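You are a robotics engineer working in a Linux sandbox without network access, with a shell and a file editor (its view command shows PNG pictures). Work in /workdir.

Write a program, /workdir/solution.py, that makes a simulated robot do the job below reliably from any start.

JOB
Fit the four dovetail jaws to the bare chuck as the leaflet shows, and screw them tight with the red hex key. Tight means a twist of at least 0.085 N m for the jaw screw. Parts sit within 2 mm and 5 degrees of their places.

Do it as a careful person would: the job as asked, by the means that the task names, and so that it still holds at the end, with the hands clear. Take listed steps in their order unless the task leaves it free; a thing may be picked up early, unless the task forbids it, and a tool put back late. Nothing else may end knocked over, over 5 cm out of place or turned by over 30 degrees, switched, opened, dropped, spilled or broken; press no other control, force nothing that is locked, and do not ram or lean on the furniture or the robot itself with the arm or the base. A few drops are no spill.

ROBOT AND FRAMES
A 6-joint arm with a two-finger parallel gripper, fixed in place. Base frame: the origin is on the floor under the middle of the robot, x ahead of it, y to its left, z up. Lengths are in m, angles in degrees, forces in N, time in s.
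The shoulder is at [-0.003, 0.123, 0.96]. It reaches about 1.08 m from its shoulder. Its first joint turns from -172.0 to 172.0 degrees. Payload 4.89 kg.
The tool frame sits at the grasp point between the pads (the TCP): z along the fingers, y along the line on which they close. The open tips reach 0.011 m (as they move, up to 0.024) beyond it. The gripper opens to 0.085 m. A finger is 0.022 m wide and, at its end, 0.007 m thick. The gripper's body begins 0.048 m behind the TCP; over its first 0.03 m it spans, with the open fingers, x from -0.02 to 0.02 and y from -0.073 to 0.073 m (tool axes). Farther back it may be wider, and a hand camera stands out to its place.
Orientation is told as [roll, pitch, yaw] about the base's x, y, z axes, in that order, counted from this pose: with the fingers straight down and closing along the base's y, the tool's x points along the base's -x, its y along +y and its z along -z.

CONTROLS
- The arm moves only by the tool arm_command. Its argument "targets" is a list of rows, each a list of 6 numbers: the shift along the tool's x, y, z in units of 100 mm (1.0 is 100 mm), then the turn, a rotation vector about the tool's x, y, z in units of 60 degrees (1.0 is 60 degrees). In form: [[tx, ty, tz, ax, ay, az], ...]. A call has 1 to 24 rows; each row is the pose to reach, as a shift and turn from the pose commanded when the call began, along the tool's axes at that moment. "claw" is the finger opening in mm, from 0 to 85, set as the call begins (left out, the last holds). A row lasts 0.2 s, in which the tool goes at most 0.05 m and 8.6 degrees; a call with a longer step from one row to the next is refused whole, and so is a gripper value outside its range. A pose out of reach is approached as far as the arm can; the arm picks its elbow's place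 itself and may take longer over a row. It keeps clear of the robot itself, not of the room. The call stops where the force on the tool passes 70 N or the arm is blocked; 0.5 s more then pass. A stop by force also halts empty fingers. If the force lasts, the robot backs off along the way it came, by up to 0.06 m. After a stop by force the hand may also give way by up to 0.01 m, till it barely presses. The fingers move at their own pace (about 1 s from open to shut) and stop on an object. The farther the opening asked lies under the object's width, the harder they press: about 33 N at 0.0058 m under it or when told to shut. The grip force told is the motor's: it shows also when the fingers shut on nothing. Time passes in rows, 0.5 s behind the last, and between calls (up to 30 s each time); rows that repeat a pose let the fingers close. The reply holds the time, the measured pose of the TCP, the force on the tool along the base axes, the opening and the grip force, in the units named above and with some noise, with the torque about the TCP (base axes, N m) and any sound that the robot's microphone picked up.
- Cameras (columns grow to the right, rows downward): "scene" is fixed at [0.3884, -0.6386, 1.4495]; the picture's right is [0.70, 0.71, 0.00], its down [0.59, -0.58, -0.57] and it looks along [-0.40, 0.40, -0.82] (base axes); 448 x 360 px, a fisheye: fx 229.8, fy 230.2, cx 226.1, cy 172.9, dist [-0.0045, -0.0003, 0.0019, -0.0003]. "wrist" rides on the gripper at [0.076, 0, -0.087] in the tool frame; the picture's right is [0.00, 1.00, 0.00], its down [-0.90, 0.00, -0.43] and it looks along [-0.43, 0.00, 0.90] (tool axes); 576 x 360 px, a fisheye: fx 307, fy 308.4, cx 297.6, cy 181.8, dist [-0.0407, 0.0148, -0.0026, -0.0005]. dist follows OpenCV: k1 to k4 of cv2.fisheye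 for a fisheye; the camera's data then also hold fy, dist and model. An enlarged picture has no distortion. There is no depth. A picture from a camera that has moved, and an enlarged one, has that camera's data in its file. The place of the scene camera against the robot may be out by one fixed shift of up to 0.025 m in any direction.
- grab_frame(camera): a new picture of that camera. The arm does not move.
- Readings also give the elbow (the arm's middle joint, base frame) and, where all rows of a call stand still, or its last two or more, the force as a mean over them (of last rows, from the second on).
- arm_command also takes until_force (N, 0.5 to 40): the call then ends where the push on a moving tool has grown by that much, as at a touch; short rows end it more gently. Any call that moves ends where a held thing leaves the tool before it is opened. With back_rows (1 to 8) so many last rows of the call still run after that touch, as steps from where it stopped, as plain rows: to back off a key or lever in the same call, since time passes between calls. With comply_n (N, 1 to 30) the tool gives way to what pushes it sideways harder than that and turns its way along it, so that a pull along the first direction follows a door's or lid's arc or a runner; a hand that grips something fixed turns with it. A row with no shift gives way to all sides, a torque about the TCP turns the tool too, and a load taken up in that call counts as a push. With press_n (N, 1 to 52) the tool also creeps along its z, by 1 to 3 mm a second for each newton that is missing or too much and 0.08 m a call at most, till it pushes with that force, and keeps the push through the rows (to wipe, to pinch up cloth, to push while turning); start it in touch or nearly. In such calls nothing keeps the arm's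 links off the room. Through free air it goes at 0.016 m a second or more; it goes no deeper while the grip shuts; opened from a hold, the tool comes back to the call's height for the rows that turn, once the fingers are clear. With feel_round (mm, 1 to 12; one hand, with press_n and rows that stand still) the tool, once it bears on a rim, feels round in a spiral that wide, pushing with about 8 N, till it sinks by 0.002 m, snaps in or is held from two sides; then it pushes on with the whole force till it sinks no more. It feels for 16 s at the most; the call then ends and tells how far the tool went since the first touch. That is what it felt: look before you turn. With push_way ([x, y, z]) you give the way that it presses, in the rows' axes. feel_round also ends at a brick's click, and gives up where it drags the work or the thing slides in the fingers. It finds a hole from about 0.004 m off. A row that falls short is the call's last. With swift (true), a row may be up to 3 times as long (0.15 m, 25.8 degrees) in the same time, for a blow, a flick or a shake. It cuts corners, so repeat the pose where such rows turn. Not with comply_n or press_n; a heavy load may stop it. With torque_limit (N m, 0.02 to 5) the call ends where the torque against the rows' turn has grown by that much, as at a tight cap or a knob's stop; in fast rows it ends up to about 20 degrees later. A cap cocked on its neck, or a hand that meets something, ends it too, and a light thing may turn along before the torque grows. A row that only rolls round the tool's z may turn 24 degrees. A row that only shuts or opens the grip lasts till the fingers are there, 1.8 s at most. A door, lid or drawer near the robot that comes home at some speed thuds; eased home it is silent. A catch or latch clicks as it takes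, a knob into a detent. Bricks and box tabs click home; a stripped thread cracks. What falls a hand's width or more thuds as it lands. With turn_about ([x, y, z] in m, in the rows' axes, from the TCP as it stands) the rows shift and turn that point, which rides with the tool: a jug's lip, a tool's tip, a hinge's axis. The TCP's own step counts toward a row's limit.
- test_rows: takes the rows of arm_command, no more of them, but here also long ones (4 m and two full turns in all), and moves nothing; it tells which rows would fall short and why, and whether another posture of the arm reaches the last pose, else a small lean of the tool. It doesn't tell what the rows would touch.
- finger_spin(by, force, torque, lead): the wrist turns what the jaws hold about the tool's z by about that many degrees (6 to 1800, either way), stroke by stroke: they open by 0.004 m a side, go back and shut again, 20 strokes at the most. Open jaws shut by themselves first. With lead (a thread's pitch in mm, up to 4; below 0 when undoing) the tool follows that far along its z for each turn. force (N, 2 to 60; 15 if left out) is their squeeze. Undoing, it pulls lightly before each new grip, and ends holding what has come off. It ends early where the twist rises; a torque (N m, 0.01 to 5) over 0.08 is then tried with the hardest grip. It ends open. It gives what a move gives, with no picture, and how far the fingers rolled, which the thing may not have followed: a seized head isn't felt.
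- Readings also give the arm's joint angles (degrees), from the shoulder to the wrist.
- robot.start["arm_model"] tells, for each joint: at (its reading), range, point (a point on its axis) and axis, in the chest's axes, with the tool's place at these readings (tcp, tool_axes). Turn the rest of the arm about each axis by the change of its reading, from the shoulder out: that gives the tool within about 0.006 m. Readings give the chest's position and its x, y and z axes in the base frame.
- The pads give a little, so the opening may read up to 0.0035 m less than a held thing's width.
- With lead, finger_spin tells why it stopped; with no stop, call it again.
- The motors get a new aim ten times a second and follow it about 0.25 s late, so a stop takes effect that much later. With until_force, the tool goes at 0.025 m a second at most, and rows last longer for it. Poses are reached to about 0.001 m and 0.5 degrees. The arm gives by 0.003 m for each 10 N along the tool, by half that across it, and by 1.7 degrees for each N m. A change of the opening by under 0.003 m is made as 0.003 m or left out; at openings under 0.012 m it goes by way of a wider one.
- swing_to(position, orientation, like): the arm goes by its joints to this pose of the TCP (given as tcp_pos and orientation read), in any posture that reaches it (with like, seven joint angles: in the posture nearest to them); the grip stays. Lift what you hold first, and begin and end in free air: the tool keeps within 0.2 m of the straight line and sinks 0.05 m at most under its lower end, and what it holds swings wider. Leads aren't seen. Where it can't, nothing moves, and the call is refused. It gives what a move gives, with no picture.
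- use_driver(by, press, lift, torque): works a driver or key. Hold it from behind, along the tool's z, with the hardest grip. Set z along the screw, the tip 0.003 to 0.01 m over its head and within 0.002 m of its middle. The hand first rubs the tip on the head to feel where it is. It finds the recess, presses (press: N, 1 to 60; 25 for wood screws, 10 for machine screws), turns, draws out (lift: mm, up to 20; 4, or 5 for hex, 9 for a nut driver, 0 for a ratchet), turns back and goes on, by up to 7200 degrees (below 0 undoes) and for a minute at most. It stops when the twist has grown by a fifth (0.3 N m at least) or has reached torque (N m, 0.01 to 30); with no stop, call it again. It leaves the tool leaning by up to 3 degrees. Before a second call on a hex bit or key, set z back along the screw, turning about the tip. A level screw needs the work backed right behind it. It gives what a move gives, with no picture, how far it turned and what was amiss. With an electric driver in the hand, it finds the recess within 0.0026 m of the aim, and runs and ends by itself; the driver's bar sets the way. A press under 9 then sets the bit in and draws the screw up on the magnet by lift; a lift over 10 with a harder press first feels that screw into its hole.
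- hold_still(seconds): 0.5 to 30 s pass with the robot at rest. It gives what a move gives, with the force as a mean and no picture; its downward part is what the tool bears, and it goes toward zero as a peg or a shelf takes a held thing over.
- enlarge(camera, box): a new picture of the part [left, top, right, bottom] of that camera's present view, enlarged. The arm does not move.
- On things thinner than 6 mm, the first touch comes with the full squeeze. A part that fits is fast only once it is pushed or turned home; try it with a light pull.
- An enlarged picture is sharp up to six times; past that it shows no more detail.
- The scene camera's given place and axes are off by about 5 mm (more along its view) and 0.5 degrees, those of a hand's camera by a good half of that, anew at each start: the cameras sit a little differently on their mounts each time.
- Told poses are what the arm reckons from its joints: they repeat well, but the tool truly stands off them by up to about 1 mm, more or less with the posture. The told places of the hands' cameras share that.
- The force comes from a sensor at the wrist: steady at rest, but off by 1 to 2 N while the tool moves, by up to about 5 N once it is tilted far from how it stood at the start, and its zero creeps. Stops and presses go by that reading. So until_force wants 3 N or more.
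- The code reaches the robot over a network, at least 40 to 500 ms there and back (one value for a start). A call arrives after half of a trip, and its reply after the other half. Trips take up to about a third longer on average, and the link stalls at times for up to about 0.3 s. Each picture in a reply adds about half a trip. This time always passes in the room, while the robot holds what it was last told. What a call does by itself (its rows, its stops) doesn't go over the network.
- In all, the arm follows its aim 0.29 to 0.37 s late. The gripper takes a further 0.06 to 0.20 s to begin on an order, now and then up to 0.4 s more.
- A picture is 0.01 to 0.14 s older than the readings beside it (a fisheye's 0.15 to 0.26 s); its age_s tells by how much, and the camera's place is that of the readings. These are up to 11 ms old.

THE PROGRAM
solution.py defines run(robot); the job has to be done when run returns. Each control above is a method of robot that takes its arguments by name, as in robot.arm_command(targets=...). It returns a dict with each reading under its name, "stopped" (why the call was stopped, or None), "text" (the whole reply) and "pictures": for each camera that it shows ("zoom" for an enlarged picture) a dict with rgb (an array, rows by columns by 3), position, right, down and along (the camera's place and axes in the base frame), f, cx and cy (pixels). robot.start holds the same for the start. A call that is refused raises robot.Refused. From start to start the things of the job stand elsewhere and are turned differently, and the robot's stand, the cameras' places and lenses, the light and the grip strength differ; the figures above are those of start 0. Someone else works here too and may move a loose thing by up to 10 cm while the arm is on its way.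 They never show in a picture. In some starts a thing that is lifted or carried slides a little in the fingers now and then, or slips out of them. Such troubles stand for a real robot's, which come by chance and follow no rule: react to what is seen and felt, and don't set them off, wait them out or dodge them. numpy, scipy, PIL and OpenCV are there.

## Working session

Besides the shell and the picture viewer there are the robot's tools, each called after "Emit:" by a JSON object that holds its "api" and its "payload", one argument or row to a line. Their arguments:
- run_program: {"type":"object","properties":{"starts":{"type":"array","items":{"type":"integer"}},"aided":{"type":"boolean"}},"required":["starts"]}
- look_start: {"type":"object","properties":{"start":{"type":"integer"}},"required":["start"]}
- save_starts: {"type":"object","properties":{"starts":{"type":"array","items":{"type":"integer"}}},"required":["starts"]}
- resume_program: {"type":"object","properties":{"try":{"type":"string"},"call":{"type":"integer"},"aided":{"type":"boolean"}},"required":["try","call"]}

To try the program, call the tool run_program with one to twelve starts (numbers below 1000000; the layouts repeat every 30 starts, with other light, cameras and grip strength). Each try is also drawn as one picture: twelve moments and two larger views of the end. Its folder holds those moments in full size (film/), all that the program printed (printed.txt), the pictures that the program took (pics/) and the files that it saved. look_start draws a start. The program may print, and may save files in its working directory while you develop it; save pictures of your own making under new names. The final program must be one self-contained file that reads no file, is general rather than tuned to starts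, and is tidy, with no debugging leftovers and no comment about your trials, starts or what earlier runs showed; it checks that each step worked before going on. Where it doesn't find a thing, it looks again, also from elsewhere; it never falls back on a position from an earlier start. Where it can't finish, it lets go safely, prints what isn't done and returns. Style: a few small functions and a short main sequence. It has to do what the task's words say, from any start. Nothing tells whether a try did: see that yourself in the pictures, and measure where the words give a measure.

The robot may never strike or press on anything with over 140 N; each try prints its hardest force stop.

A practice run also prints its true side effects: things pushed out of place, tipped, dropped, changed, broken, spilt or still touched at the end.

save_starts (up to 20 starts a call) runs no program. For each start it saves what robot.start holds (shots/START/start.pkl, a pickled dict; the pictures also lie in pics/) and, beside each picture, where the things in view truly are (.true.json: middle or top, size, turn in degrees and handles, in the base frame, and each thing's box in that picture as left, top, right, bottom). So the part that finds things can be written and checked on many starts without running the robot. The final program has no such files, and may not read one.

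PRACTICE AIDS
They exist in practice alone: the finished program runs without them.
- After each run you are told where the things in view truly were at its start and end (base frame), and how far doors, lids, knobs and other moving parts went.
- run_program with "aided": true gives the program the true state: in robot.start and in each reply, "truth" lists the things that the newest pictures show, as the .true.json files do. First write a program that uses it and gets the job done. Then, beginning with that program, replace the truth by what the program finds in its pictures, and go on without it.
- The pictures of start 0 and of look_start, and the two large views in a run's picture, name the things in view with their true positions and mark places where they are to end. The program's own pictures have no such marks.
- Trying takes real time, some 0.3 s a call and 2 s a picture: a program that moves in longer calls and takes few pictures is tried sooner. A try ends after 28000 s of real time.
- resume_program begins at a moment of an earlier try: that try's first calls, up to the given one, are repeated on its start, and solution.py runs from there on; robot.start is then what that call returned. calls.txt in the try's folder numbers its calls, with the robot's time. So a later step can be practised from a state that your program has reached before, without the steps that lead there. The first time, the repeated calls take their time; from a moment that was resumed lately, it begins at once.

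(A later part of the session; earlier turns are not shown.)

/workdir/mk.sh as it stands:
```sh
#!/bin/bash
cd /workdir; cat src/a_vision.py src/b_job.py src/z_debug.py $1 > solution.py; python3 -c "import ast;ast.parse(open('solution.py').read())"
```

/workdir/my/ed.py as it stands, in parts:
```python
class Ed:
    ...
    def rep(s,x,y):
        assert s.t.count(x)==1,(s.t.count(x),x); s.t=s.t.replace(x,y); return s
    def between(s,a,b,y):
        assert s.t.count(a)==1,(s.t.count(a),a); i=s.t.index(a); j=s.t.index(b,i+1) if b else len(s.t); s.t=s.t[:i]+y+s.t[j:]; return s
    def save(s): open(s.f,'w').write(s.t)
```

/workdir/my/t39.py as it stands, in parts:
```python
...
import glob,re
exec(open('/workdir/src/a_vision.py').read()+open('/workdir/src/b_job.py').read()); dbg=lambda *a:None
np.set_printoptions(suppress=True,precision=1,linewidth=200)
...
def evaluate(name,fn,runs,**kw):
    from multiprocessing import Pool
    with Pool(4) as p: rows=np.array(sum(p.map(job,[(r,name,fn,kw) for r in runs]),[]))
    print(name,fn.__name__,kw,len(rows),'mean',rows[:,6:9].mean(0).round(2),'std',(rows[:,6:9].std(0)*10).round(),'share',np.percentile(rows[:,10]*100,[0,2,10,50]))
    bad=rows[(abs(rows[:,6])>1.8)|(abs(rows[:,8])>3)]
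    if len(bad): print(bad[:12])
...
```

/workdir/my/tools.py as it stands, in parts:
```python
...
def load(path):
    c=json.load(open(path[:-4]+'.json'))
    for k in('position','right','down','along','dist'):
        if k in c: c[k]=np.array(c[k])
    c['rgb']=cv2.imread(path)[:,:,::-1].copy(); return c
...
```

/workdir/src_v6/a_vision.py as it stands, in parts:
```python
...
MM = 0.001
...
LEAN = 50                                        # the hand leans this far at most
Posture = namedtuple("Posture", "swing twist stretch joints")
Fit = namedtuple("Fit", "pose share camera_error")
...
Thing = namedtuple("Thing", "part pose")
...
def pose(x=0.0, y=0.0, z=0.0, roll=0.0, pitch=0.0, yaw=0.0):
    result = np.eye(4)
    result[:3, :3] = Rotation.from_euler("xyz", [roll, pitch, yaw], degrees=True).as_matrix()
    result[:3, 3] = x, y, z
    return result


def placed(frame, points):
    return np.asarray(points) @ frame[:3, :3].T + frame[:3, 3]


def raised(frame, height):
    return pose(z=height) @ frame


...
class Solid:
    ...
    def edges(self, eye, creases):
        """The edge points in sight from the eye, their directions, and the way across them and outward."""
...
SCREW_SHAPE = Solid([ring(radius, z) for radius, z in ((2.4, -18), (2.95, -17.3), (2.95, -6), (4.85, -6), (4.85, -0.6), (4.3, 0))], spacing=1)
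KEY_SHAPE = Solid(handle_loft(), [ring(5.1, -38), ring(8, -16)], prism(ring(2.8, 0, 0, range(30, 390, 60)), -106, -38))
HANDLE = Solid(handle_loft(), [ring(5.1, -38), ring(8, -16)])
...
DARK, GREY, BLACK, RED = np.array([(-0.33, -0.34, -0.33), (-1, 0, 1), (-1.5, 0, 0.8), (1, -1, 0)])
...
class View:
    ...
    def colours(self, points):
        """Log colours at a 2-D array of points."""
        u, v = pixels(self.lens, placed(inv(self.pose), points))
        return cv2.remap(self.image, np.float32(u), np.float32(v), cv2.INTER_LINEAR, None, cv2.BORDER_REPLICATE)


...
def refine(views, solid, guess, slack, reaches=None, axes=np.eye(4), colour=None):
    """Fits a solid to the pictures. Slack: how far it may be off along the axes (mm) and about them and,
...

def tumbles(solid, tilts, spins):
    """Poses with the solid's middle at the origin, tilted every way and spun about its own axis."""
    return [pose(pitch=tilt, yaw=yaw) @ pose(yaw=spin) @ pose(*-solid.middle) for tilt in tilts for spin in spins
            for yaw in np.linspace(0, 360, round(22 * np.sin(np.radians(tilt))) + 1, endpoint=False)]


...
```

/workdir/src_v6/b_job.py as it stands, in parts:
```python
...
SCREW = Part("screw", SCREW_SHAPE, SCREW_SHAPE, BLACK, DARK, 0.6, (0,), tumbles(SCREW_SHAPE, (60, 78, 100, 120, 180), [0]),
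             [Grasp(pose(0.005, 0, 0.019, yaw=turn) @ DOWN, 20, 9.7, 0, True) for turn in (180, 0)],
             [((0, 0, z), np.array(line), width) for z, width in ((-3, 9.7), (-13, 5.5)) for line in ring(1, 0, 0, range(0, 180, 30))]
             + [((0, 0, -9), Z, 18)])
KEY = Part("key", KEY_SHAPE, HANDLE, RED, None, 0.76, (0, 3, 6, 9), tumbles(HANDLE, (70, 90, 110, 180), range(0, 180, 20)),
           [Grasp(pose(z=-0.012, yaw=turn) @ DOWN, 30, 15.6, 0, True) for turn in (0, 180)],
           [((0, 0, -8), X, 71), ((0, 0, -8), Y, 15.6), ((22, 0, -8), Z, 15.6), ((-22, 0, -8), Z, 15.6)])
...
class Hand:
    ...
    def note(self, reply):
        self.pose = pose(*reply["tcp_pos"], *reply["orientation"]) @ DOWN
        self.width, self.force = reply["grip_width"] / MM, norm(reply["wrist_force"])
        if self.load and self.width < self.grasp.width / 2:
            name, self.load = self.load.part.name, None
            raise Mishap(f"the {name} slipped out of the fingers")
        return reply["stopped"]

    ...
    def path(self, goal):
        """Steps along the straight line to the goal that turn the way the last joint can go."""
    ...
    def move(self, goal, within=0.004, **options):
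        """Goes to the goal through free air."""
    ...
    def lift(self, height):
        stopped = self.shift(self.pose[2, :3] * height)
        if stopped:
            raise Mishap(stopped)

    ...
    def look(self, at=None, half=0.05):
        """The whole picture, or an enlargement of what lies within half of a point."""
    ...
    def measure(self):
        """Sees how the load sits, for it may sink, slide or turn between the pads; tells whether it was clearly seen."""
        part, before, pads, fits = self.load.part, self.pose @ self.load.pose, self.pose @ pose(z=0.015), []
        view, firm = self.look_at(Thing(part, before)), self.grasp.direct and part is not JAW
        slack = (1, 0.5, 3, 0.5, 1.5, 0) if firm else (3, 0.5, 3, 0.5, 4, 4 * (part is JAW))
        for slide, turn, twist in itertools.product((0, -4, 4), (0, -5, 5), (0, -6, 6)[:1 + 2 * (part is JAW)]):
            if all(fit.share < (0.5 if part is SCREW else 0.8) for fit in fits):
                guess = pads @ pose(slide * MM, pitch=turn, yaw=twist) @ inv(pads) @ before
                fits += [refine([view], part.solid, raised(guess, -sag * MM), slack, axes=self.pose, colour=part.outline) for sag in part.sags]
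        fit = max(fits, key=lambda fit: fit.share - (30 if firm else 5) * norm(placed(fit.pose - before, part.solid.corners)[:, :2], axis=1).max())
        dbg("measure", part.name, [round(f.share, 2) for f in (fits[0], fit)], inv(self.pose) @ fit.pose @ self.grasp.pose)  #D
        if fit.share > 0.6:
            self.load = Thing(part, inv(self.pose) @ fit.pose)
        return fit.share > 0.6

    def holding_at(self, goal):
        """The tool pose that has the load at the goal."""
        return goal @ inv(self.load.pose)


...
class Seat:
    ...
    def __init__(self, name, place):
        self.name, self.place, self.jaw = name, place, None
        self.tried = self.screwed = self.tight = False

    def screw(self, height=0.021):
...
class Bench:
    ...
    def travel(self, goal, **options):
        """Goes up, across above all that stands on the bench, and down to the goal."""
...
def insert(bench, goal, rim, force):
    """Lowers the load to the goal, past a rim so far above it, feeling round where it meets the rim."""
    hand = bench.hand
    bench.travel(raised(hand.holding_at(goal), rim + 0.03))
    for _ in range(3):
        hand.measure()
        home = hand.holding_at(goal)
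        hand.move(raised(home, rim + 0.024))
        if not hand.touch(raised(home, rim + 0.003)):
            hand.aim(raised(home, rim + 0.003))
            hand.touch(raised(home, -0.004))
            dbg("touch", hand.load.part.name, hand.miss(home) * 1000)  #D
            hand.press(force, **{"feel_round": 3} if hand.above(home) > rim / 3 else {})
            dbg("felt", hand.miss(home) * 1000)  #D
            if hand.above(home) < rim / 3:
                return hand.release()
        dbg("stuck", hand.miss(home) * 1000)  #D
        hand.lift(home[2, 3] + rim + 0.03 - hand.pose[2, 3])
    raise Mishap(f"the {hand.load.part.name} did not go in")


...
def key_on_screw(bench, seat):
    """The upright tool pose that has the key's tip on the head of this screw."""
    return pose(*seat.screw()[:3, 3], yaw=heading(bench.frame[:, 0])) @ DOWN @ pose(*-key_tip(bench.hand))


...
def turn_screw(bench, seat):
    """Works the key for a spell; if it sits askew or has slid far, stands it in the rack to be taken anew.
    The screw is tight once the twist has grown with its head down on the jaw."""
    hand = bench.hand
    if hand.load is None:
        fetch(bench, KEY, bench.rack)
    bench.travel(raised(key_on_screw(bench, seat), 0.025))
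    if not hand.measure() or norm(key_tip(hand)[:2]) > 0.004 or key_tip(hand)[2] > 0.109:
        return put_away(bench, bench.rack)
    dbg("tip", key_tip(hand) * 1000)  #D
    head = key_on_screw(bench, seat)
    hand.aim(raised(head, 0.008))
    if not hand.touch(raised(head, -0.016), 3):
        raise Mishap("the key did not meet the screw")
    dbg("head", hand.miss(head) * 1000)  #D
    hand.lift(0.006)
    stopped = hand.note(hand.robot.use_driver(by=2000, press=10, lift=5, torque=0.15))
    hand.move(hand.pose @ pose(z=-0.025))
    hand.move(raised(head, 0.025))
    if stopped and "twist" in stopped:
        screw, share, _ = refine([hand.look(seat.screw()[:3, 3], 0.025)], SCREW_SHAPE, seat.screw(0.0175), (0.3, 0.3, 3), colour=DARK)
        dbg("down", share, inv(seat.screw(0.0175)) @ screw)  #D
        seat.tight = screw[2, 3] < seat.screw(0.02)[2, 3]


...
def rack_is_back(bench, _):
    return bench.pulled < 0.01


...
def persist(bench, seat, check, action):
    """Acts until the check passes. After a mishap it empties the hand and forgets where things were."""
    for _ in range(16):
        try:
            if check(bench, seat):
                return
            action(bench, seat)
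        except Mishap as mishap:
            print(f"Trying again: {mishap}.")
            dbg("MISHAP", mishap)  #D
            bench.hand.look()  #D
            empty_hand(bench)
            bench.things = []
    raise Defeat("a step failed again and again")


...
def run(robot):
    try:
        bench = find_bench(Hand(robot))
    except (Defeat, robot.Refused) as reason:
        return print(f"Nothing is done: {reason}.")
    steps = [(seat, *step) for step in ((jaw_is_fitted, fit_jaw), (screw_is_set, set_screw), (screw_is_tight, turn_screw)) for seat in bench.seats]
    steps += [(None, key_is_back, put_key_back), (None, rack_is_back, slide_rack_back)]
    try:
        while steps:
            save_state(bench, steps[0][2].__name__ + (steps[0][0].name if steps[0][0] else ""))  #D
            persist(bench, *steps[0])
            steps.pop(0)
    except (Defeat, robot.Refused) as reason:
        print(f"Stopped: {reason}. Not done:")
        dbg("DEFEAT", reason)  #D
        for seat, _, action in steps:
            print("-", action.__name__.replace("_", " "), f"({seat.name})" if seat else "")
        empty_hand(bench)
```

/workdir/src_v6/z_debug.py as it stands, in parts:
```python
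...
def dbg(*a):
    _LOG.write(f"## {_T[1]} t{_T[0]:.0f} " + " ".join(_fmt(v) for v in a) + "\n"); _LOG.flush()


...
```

View /workdir/my/v.png

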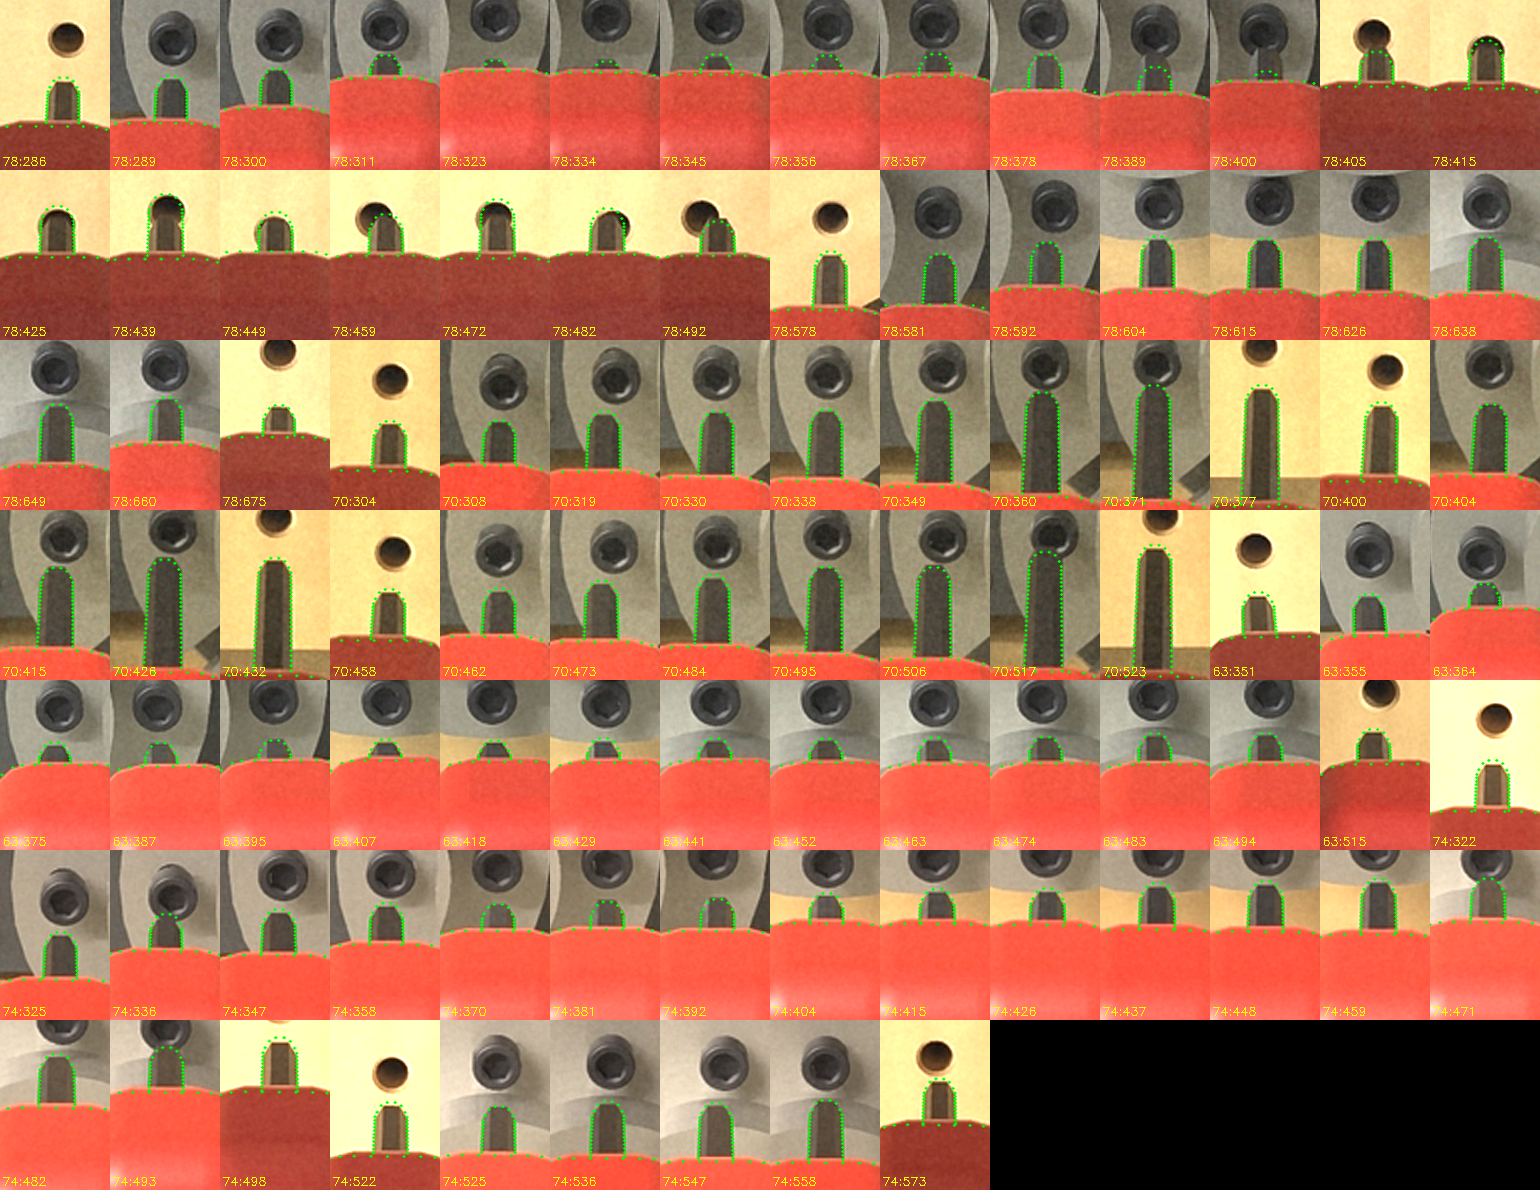

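```bash
cd /workdir; cat my/ed.py; cat > /tmp/e.py <<'E'
import sys; sys.path.insert(0,'/workdir/my')
from ed import Ed
a=Ed('/workdir/src/a_vision.py')
a.rep('''def tumbles(solid, tilts, spins):''','''def follow_blade(view, key):
    """Swings a held key about its handle, as it can swing between the pads, until its blade covers the blade in the picture."""
    def swung(angle):
        return key @ pose(z=-0.008, pitch=angle) @ pose(z=0.008)

    def evidence(angle):
        points, _, normals = KEY_SHAPE.edges(placed(inv(swung(angle)), view.pose[:3, 3]), False)
        inside, outside = view.colours(placed(swung(angle), [points - 0.3 * MM * normals, points + 0.3 * MM * normals]))
        return np.sum(np.clip((inside - outside) @ DARK, 0, 0.16) - 0.08, where=points[:, 2] < -0.04) - 0.02 * abs(angle)

    return swung(max(np.arange(-2, 2.1, 0.1), key=evidence))


def tumbles(solid, tilts, spins):''')
a.save()
b=Ed('/workdir/src/b_job.py')
b.rep('''        dbg("measure", part.name, [round(f.share, 2) for f in (fits[0], fit)], inv(self.pose) @ fit.pose @ self.grasp.pose)  #D
        if fit.share > 0.6:
            self.load = Thing(part, inv(self.pose) @ fit.pose)
''','''        if fit.share > 0.6:
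            self.load = Thing(part, inv(self.pose) @ (follow_blade(view, fit.pose) if firm and part is KEY else fit.pose))
        dbg("measure", part.name, [round(f.share, 2) for f in (fits[0], fit)], self.load.pose @ self.grasp.pose)  #D
''')
b.rep('''        self.tried = self.screwed = self.tight = False
''','''        self.tried = self.screwed = self.stalled = self.tight = False
''')
b.rep('''    The screw is tight once the twist has grown with its head down on the jaw."""''',
'''    The screw is tight once its head is down on the jaw and the wrist still reads the twist, or the key stalls anew."""''')
b.rep('''    bench.travel(raised(key_on_screw(bench, seat), 0.025))''','''    bench.travel(raised(key_on_screw(bench, seat), 0.032))''')
b.rep('''    stopped = hand.note(hand.robot.use_driver(by=2000, press=10, lift=5, torque=0.15))
    hand.move(hand.pose @ pose(z=-0.025))
    hand.move(raised(head, 0.025))
    if stopped and "twist" in stopped:
        screw, share, _ = refine([hand.look(seat.screw()[:3, 3], 0.025)], SCREW_SHAPE, seat.screw(0.0175), (0.3, 0.3, 3), colour=DARK)
        dbg("down", share, inv(seat.screw(0.0175)) @ screw)  #D
        seat.tight = screw[2, 3] < seat.screw(0.02)[2, 3]
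''','''    reply = hand.robot.use_driver(by=2000, press=10, lift=5, torque=TWIST)
    stopped = hand.note(reply)
    hand.move(hand.pose @ pose(z=-0.025))
    hand.move(raised(head, 0.032))
    if stopped and "twist" in stopped:
        screw = refine([hand.look(seat.screw()[:3, 3], 0.025)], SCREW_SHAPE, seat.screw(0.0175), (0.3, 0.3, 3), colour=DARK).pose
        dbg("down", inv(seat.screw(0.0175)) @ screw)  #D
        if screw[2, 3] < seat.screw(0.02)[2, 3]:
            seat.tight, seat.stalled = seat.stalled or reply["wrist_torque"][2] < -TWIST, True
''')
b.rep('''    for _ in range(16):
        try:''','''    for _ in range(40):
        try:''')
b.rep('''        for seat, _, action in steps:
            print("-", action.__name__.replace("_", " "), f"({seat.name})" if seat else "")
''','''        for seat, check, action in steps:
            if check is not rack_is_back or not rack_is_back(bench, seat):
                print("-", action.__name__.replace("_", " "), f"({seat.name})" if seat else "")
''')
b.save()
a=Ed('/workdir/src/a_vision.py')
a.rep('''Posture = namedtuple(''','''TWIST = 0.15                                     # N m, safely above the 0.085 asked for
Posture = namedtuple(''')
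a.save()
E
python3 /tmp/e.py; ./mk.sh; cat > my/t47.py <<'E'
import sys; sys.path.insert(0,'/workdir/my')
from t46 import *
evaluate('key',old,sorted(glob.glob('/workdir/runs/026*'))); evaluate('key',old,sorted(glob.glob('/workdir/runs/025*')))
E
time python3 my/t47.py; grep -h " down " runs/026*/log.txt | awk '{print $5,$8}' | tr '\n' ';'
```

```text
class Ed:
    def __init__(s,f): s.f='/workdir/src/'+f; s.t=open(s.f).read()
    def rep(s,x,y):
        assert s.t.count(x)==1,(s.t.count(x),x); s.t=s.t.replace(x,y); return s
    def between(s,a,b,y):
        assert s.t.count(a)==1,(s.t.count(a),a); i=s.t.index(a); j=s.t.index(b,i+1) if b else len(s.t); s.t=s.t[:i]+y+s.t[j:]; return s
    def save(s): open(s.f,'w').write(s.t)
key old {} 151 mean [-0.4 -0.   0.5] std [9. 6. 7.] share [100. 100. 100. 100.]
[[ 26.   70.  400.    2.2   1.4  41.3  -2.4  -1.2   1.    0.9   1. ]
 [ 26.   70.  432.    3.7   1.1  37.3  -2.4  -1.4   2.3   2.8   1. ]
 [ 26.   70.  517.    4.3   0.7  37.5  -2.7  -0.9   2.6   2.9   1. ]
 [ 26.   70.  523.    5.2   0.4  37.5  -2.9  -0.7   1.7   3.7   1. ]
 [ 26.   74.  493.    3.7   0.   52.8  -2.   -0.    1.    1.3   1. ]
 [ 26.   78.  367.    1.2  -0.3  52.3  -2.5   0.    0.9   2.5   1. ]
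 [ 26.   78.  378.    0.6  -1.   48.8  -2.1   0.8   1.5   2.2   1. ]
 [ 26.   78.  389.    1.4  -0.5  48.7  -2.7   0.2   1.4   1.9   1. ]
 [ 26.   78.  400.    0.9  -0.8  51.8  -2.3   0.6   1.4   1.8   1. ]
 [ 26.   78.  405.    1.    0.1  50.9  -2.4  -0.3   1.9   1.8   1. ]
 [ 26.   78.  415.    0.8  -0.3  51.6  -2.1   0.1   1.    1.6   1. ]
 [ 26.   78.  449.    0.9  -0.3  51.5  -2.3   0.2   1.6   1.5   1. ]]
key old {} 319 mean [ 0.1 -0.1  0.4] std [6. 4. 9.] share [100. 100. 100. 100.]
[[ 25.   75.  734.   -3.7  -0.3  44.8   2.    0.1  -0.3   1.5   1. ]]
0.218 -0.3;0.873 -0.4;0.636 0.7;0.855 -0.5;0.800 -0.6;0.873 -0.7;0.536 -0.3;0.786 0.2;0.855 0.3;0.927 0.6;0.643 0.5;0.839 0.9;0.836 -1.2;0.818 -0.1;0.625 -0.2;0.857 0.9;0.800 1.4;0.873 -1.2;0.722 -0.3;0.815 1.2;0.691 1.3;0.855 -1.5;0.667 1.1;0.768 1.2;0.836 -0.1;0.891 -0.7;0.643 -0.1;0.839 1.0;Traceback (most recent call last):
  File "/tmp/e.py", line 3, in <module>
    a=Ed('/workdir/src/a_vision.py')
  File "/workdir/my/ed.py", line 2, in __init__
    def __init__(s,f): s.f='/workdir/src/'+f; s.t=open(s.f).read()
                                                  ~~~~^^^^^
FileNotFoundError: [Errno 2] No such file or directory: '/workdir/src//workdir/src/a_vision.py'

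real	1m14.951s
user	2m20.007s
sys	0m0.579s
```

```bash
cd /workdir; sed -i "s#'/workdir/src/#'#" /tmp/e.py; python3 /tmp/e.py && ./mk.sh && time python3 my/t47.py
```

```text
key old {} 151 mean [ 0.1 -0.   0.4] std [6. 6. 8.] share [100. 100. 100. 100.]
[[ 26.   78.  378.    0.6  -1.   48.8  -1.1   0.8   3.9   0.3   1. ]
 [ 26.   78.  389.    1.4  -0.5  48.7  -2.1   0.1   4.2   0.1   1. ]
 [ 26.   78.  400.    0.9  -0.8  51.8  -2.5   0.6   0.8   2.4   1. ]
 [ 26.   78.  449.    0.9  -0.3  51.5  -0.8   0.3   3.1   0.4   1. ]]
key old {} 319 mean [ 0.5 -0.1  0.3] std [6. 4. 9.] share [100. 100. 100. 100.]
[[ 25.   67.  660.   -0.6  -0.2  46.2   1.9   0.2   1.6   1.8   1. ]
 [ 25.   75.  690.   -0.3   0.1  50.1   2.   -0.6   0.2   2.    1. ]]
real	1m59.224s
user	3m42.722s
sys	0m0.479s
```

```bash
cd /workdir; python3 - <<'E'
import sys; sys.path.insert(0,'/workdir/my')
from ed import Ed
Ed('a_vision.py').rep('''np.sum(np.clip((inside - outside) @ DARK, 0, 0.16) - 0.08, where=points[:, 2] < -0.04) - 0.02 * abs(angle)''',
'''np.sum(np.sqrt(np.clip((inside - outside) @ DARK, 0, 1)) - 0.27, where=points[:, 2] < -0.04) - 0.05 * abs(angle)''').save()
E
./mk.sh; python3 my/t47.py;  python3 my/t48.py cur 026_start78 026_start70 026_start66 026_start69
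```

```text
key old {} 151 mean [ 0.1 -0.   0.4] std [6. 6. 8.] share [100. 100. 100. 100.]
[[ 26.   78.  378.    0.6  -1.   48.8  -1.    0.8   3.7   0.3   1. ]
 [ 26.   78.  389.    1.4  -0.5  48.7  -1.8   0.2   0.8   1.2   1. ]
 [ 26.   78.  400.    0.9  -0.8  51.8  -2.3   0.6   0.7   2.3   1. ]
 [ 26.   78.  439.    0.4  -0.6  51.9   1.8   0.5   0.9   2.5   1. ]
 [ 26.   78.  449.    0.9  -0.3  51.5  -1.    0.2   3.3   0.3   1. ]]
key old {} 319 mean [ 0.2 -0.1  0.4] std [7. 4. 9.] share [100. 100. 100. 100.]
[[ 25.   67.  660.   -0.6  -0.2  46.2   1.8   0.1   1.5   1.8   1. ]
 [ 25.   75.  690.   -0.3   0.1  50.1   2.   -0.6   0.3   2.    1. ]
 [ 25.   79.  343.    2.1   0.5  47.8  -4.   -0.2   1.1   3.3   1. ]
 [ 25.   79.  348.    1.5  -0.1  47.5  -3.8   0.6   2.1   3.3   1. ]]
```

View /workdir/my/v.png

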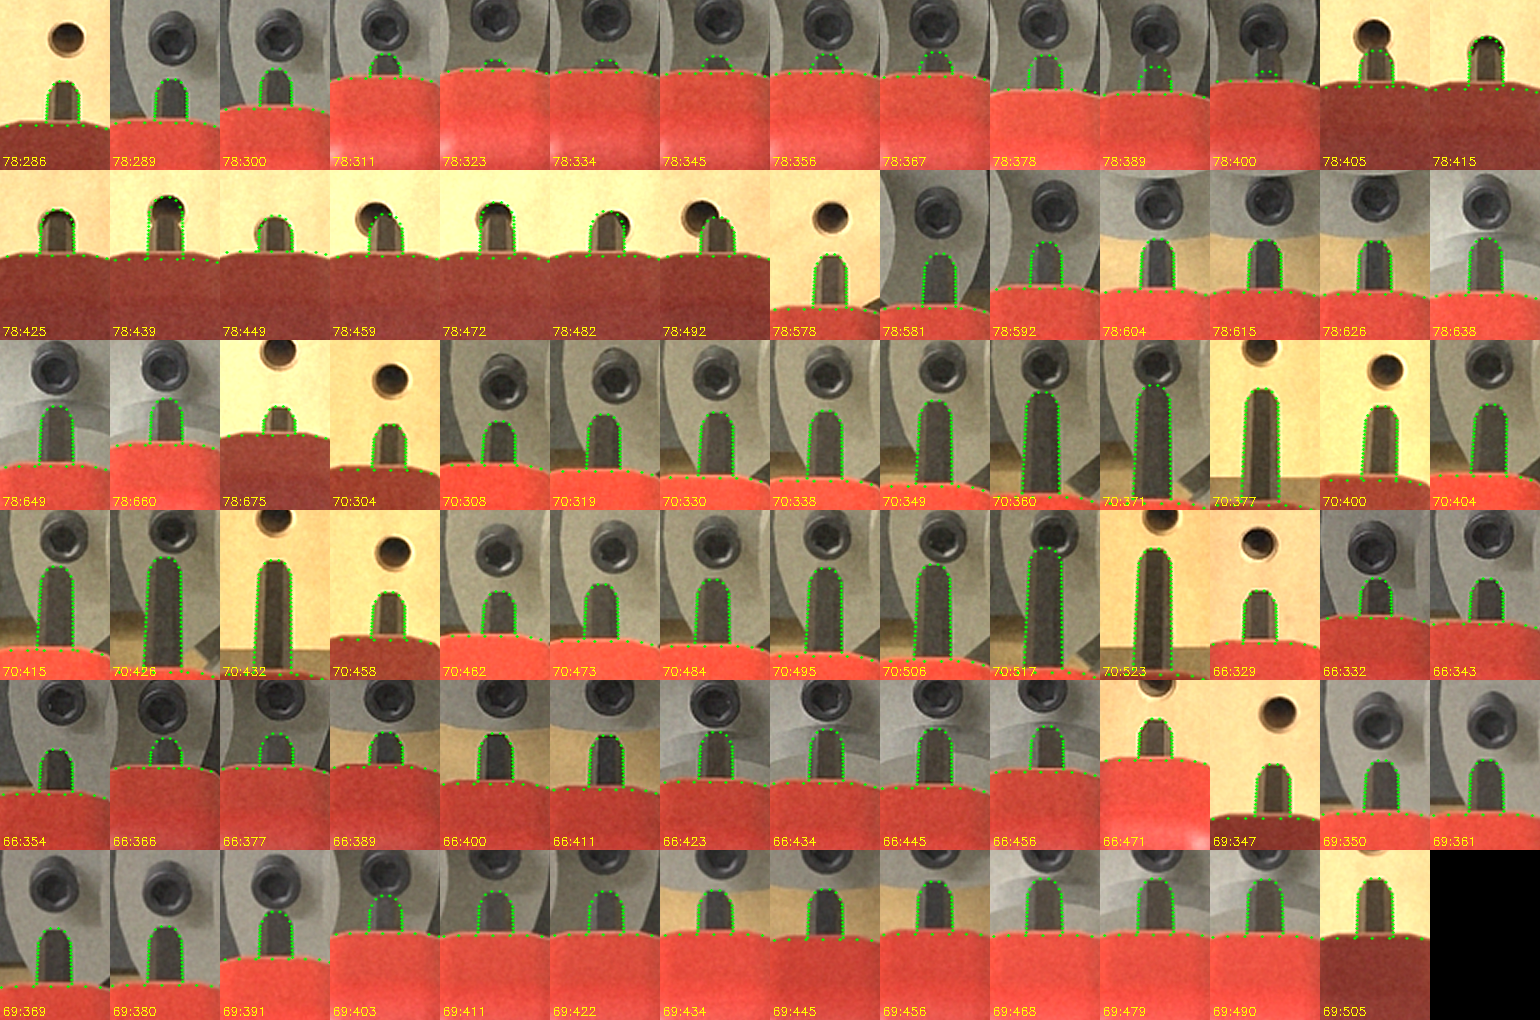

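```bash
cd /workdir; python3 my/t48.py cur 025_start79 025_start67
```

```text
(no output)
```

View /workdir/my/v.png

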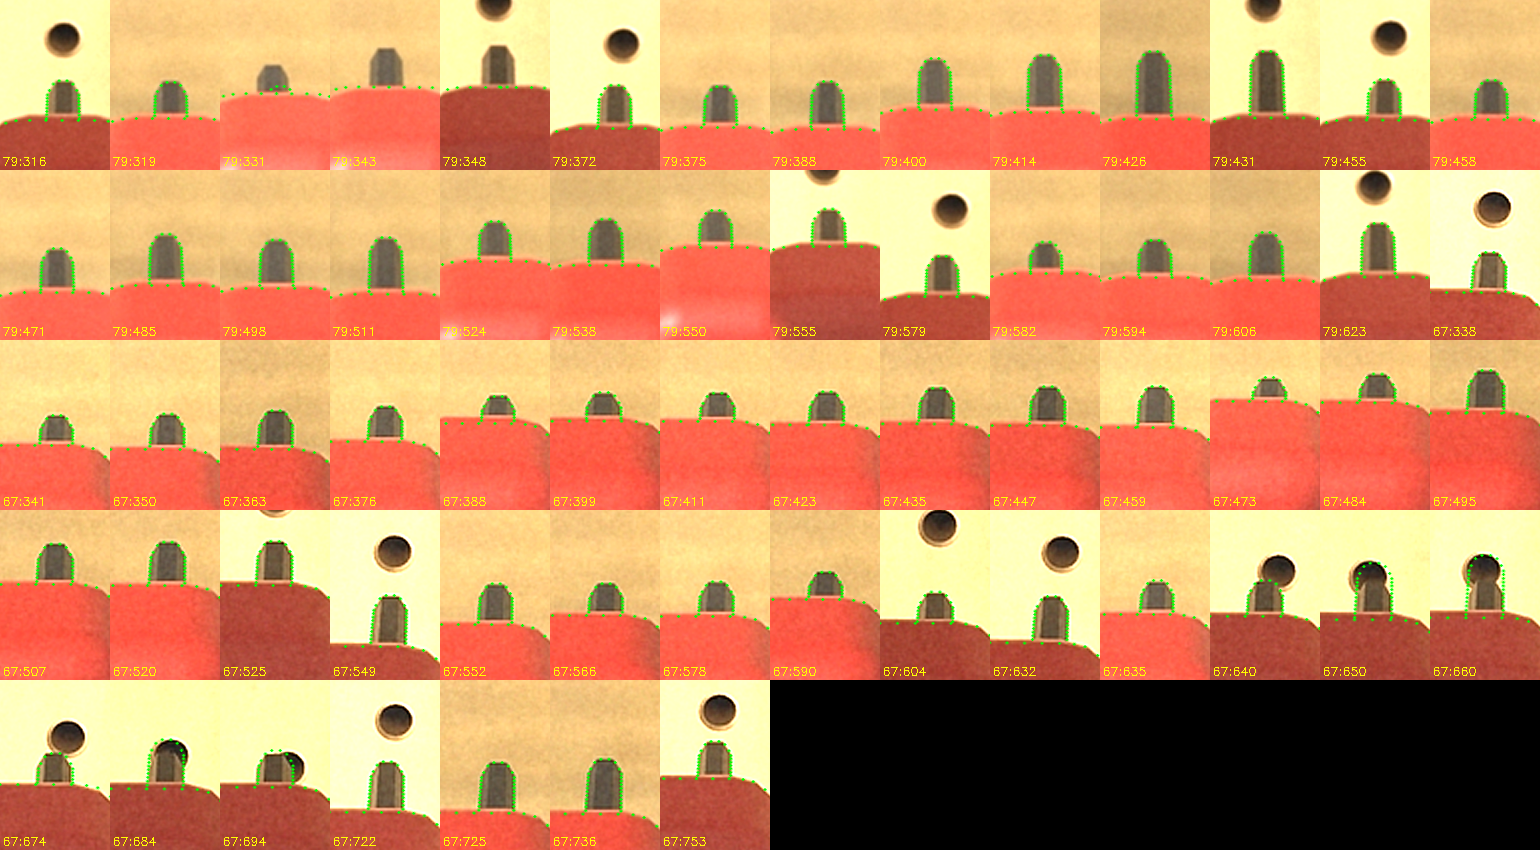

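```bash
cd /workdir; python3 - <<'E'
import sys; sys.path.insert(0,'/workdir/my')
from ed import Ed
Ed('a_vision.py').rep('np.arange(-2, 2.1, 0.1)','np.arange(-2.5, 2.6, 0.1)').save()
b=Ed('b_job.py')
b.rep("slack = (1, 0.5, 3, 0.5, 1.5, 0) if firm","slack = (1, 0.5, 3, 0.5, 1.5 * (part is SCREW), 0) if firm")
b.rep("bench.travel(raised(hand.holding_at(goal), rim + 0.03))","bench.travel(raised(hand.holding_at(goal), rim + 0.04))")
b.rep("hand.lift(home[2, 3] + rim + 0.03 - hand.pose[2, 3])","hand.lift(home[2, 3] + rim + 0.04 - hand.pose[2, 3])")
b.save()
E
./mk.sh; python3 my/t47.py
```

```text
key old {} 151 mean [ 0.  -0.   0.5] std [6. 6. 8.] share [100. 100. 100. 100.]
[[ 26.   63.  351.   -1.2  -0.6  39.8  -0.1  -0.1   3.5   1.4   1. ]
 [ 26.   78.  378.    0.6  -1.   48.8  -0.9   0.8   3.3   0.5   1. ]
 [ 26.   78.  389.    1.4  -0.5  48.7  -1.8   0.2   0.7   1.2   1. ]
 [ 26.   78.  400.    0.9  -0.8  51.8  -3.1   0.6   0.7   3.3   1. ]
 [ 26.   78.  405.    1.    0.1  50.9  -2.   -0.3   2.6   0.8   1. ]
 [ 26.   78.  439.    0.4  -0.6  51.9   1.1   0.5   3.3   2.7   1. ]]
key old {} 319 mean [ 0.2 -0.1  0.5] std [ 6.  4. 11.] share [100. 100. 100. 100.]
[[ 25.   61.  591.   -0.8   0.   53.1   2.5  -0.1  -0.9   2.    1. ]
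 [ 25.   61.  601.   -0.9  -0.7  52.    2.   -0.2   3.2   2.3   1. ]
 [ 25.   65.  407.    0.    0.5  40.1  -0.7  -0.1   3.1   0.8   1. ]
 [ 25.   67.  660.   -0.6  -0.2  46.2   0.9   0.1   4.4   1.8   1. ]
 [ 25.   67.  674.   -0.8   0.3  46.2   0.6  -0.4   5.3   1.8   1. ]
 [ 25.   67.  684.   -1.    0.   46.5   0.1   0.1   3.5   0.5   1. ]
 [ 25.   75.  690.   -0.3   0.1  50.1   2.   -0.6   0.4   2.    1. ]
 [ 25.   75.  719.   -1.3   0.4  41.4  -0.   -0.4   3.2   0.9   1. ]]
```

```bash
cd /workdir; python3 - <<'E'
import sys; sys.path.insert(0,'/workdir/my')
from ed import Ed
a=Ed('a_vision.py')
a.between('def follow_blade(','def tumbles(','''def blade_evidence(view, key):
    """How well the outline of the key's blade runs round something dark in the picture."""
    points, _, normals = KEY_SHAPE.edges(placed(inv(key), view.pose[:3, 3]), False)
    inside, outside = view.colours(placed(key, [points - 0.3 * MM * normals, points + 0.3 * MM * normals]))
    return np.sum(np.sqrt(np.clip((inside - outside) @ DARK, 0, 1)) - 0.27, where=points[:, 2] < -0.04)


def follow_blade(view, key):
    """Swings a held key about its handle, as it can swing between the pads, until its blade covers the one in the picture."""
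    for span in (2.5, 0.6):
        handle = refine([view], HANDLE, key, (1, 0.5, 3), (2, 1.3, 0.8), axes=view.tool).pose @ pose(z=-0.008)
        swings = [handle @ pose(pitch=angle) @ pose(z=0.008) for angle in sorted(np.arange(-span, span, 0.1), key=abs)]
        key = max(swings, key=lambda swing: blade_evidence(view, swing))
    return key


''').save()
E
./mk.sh; python3 my/t47.py
```

```text
key old {} 151 mean [ 0.2 -0.   0.1] std [6. 6. 5.] share [100. 100. 100. 100.]
[[ 26.   78.  400.    0.9  -0.8  51.8  -3.5   0.6   1.5   3.3   1. ]
 [ 26.   78.  439.    0.4  -0.6  51.9   2.2   0.5   0.6   2.4   1. ]]
key old {} 319 mean [ 0.4 -0.1  0.1] std [6. 4. 9.] share [100. 100. 100. 100.]
[[ 25.   61.  591.   -0.8   0.   53.1   3.2  -0.1  -2.2   2.5   1. ]
 [ 25.   75.  690.   -0.3   0.1  50.1   2.   -0.6   0.1   2.    1. ]]
```

```bash
cd /workdir; rm -rf src_v7; cp -r src src_v7
```

```text
(no output)
```

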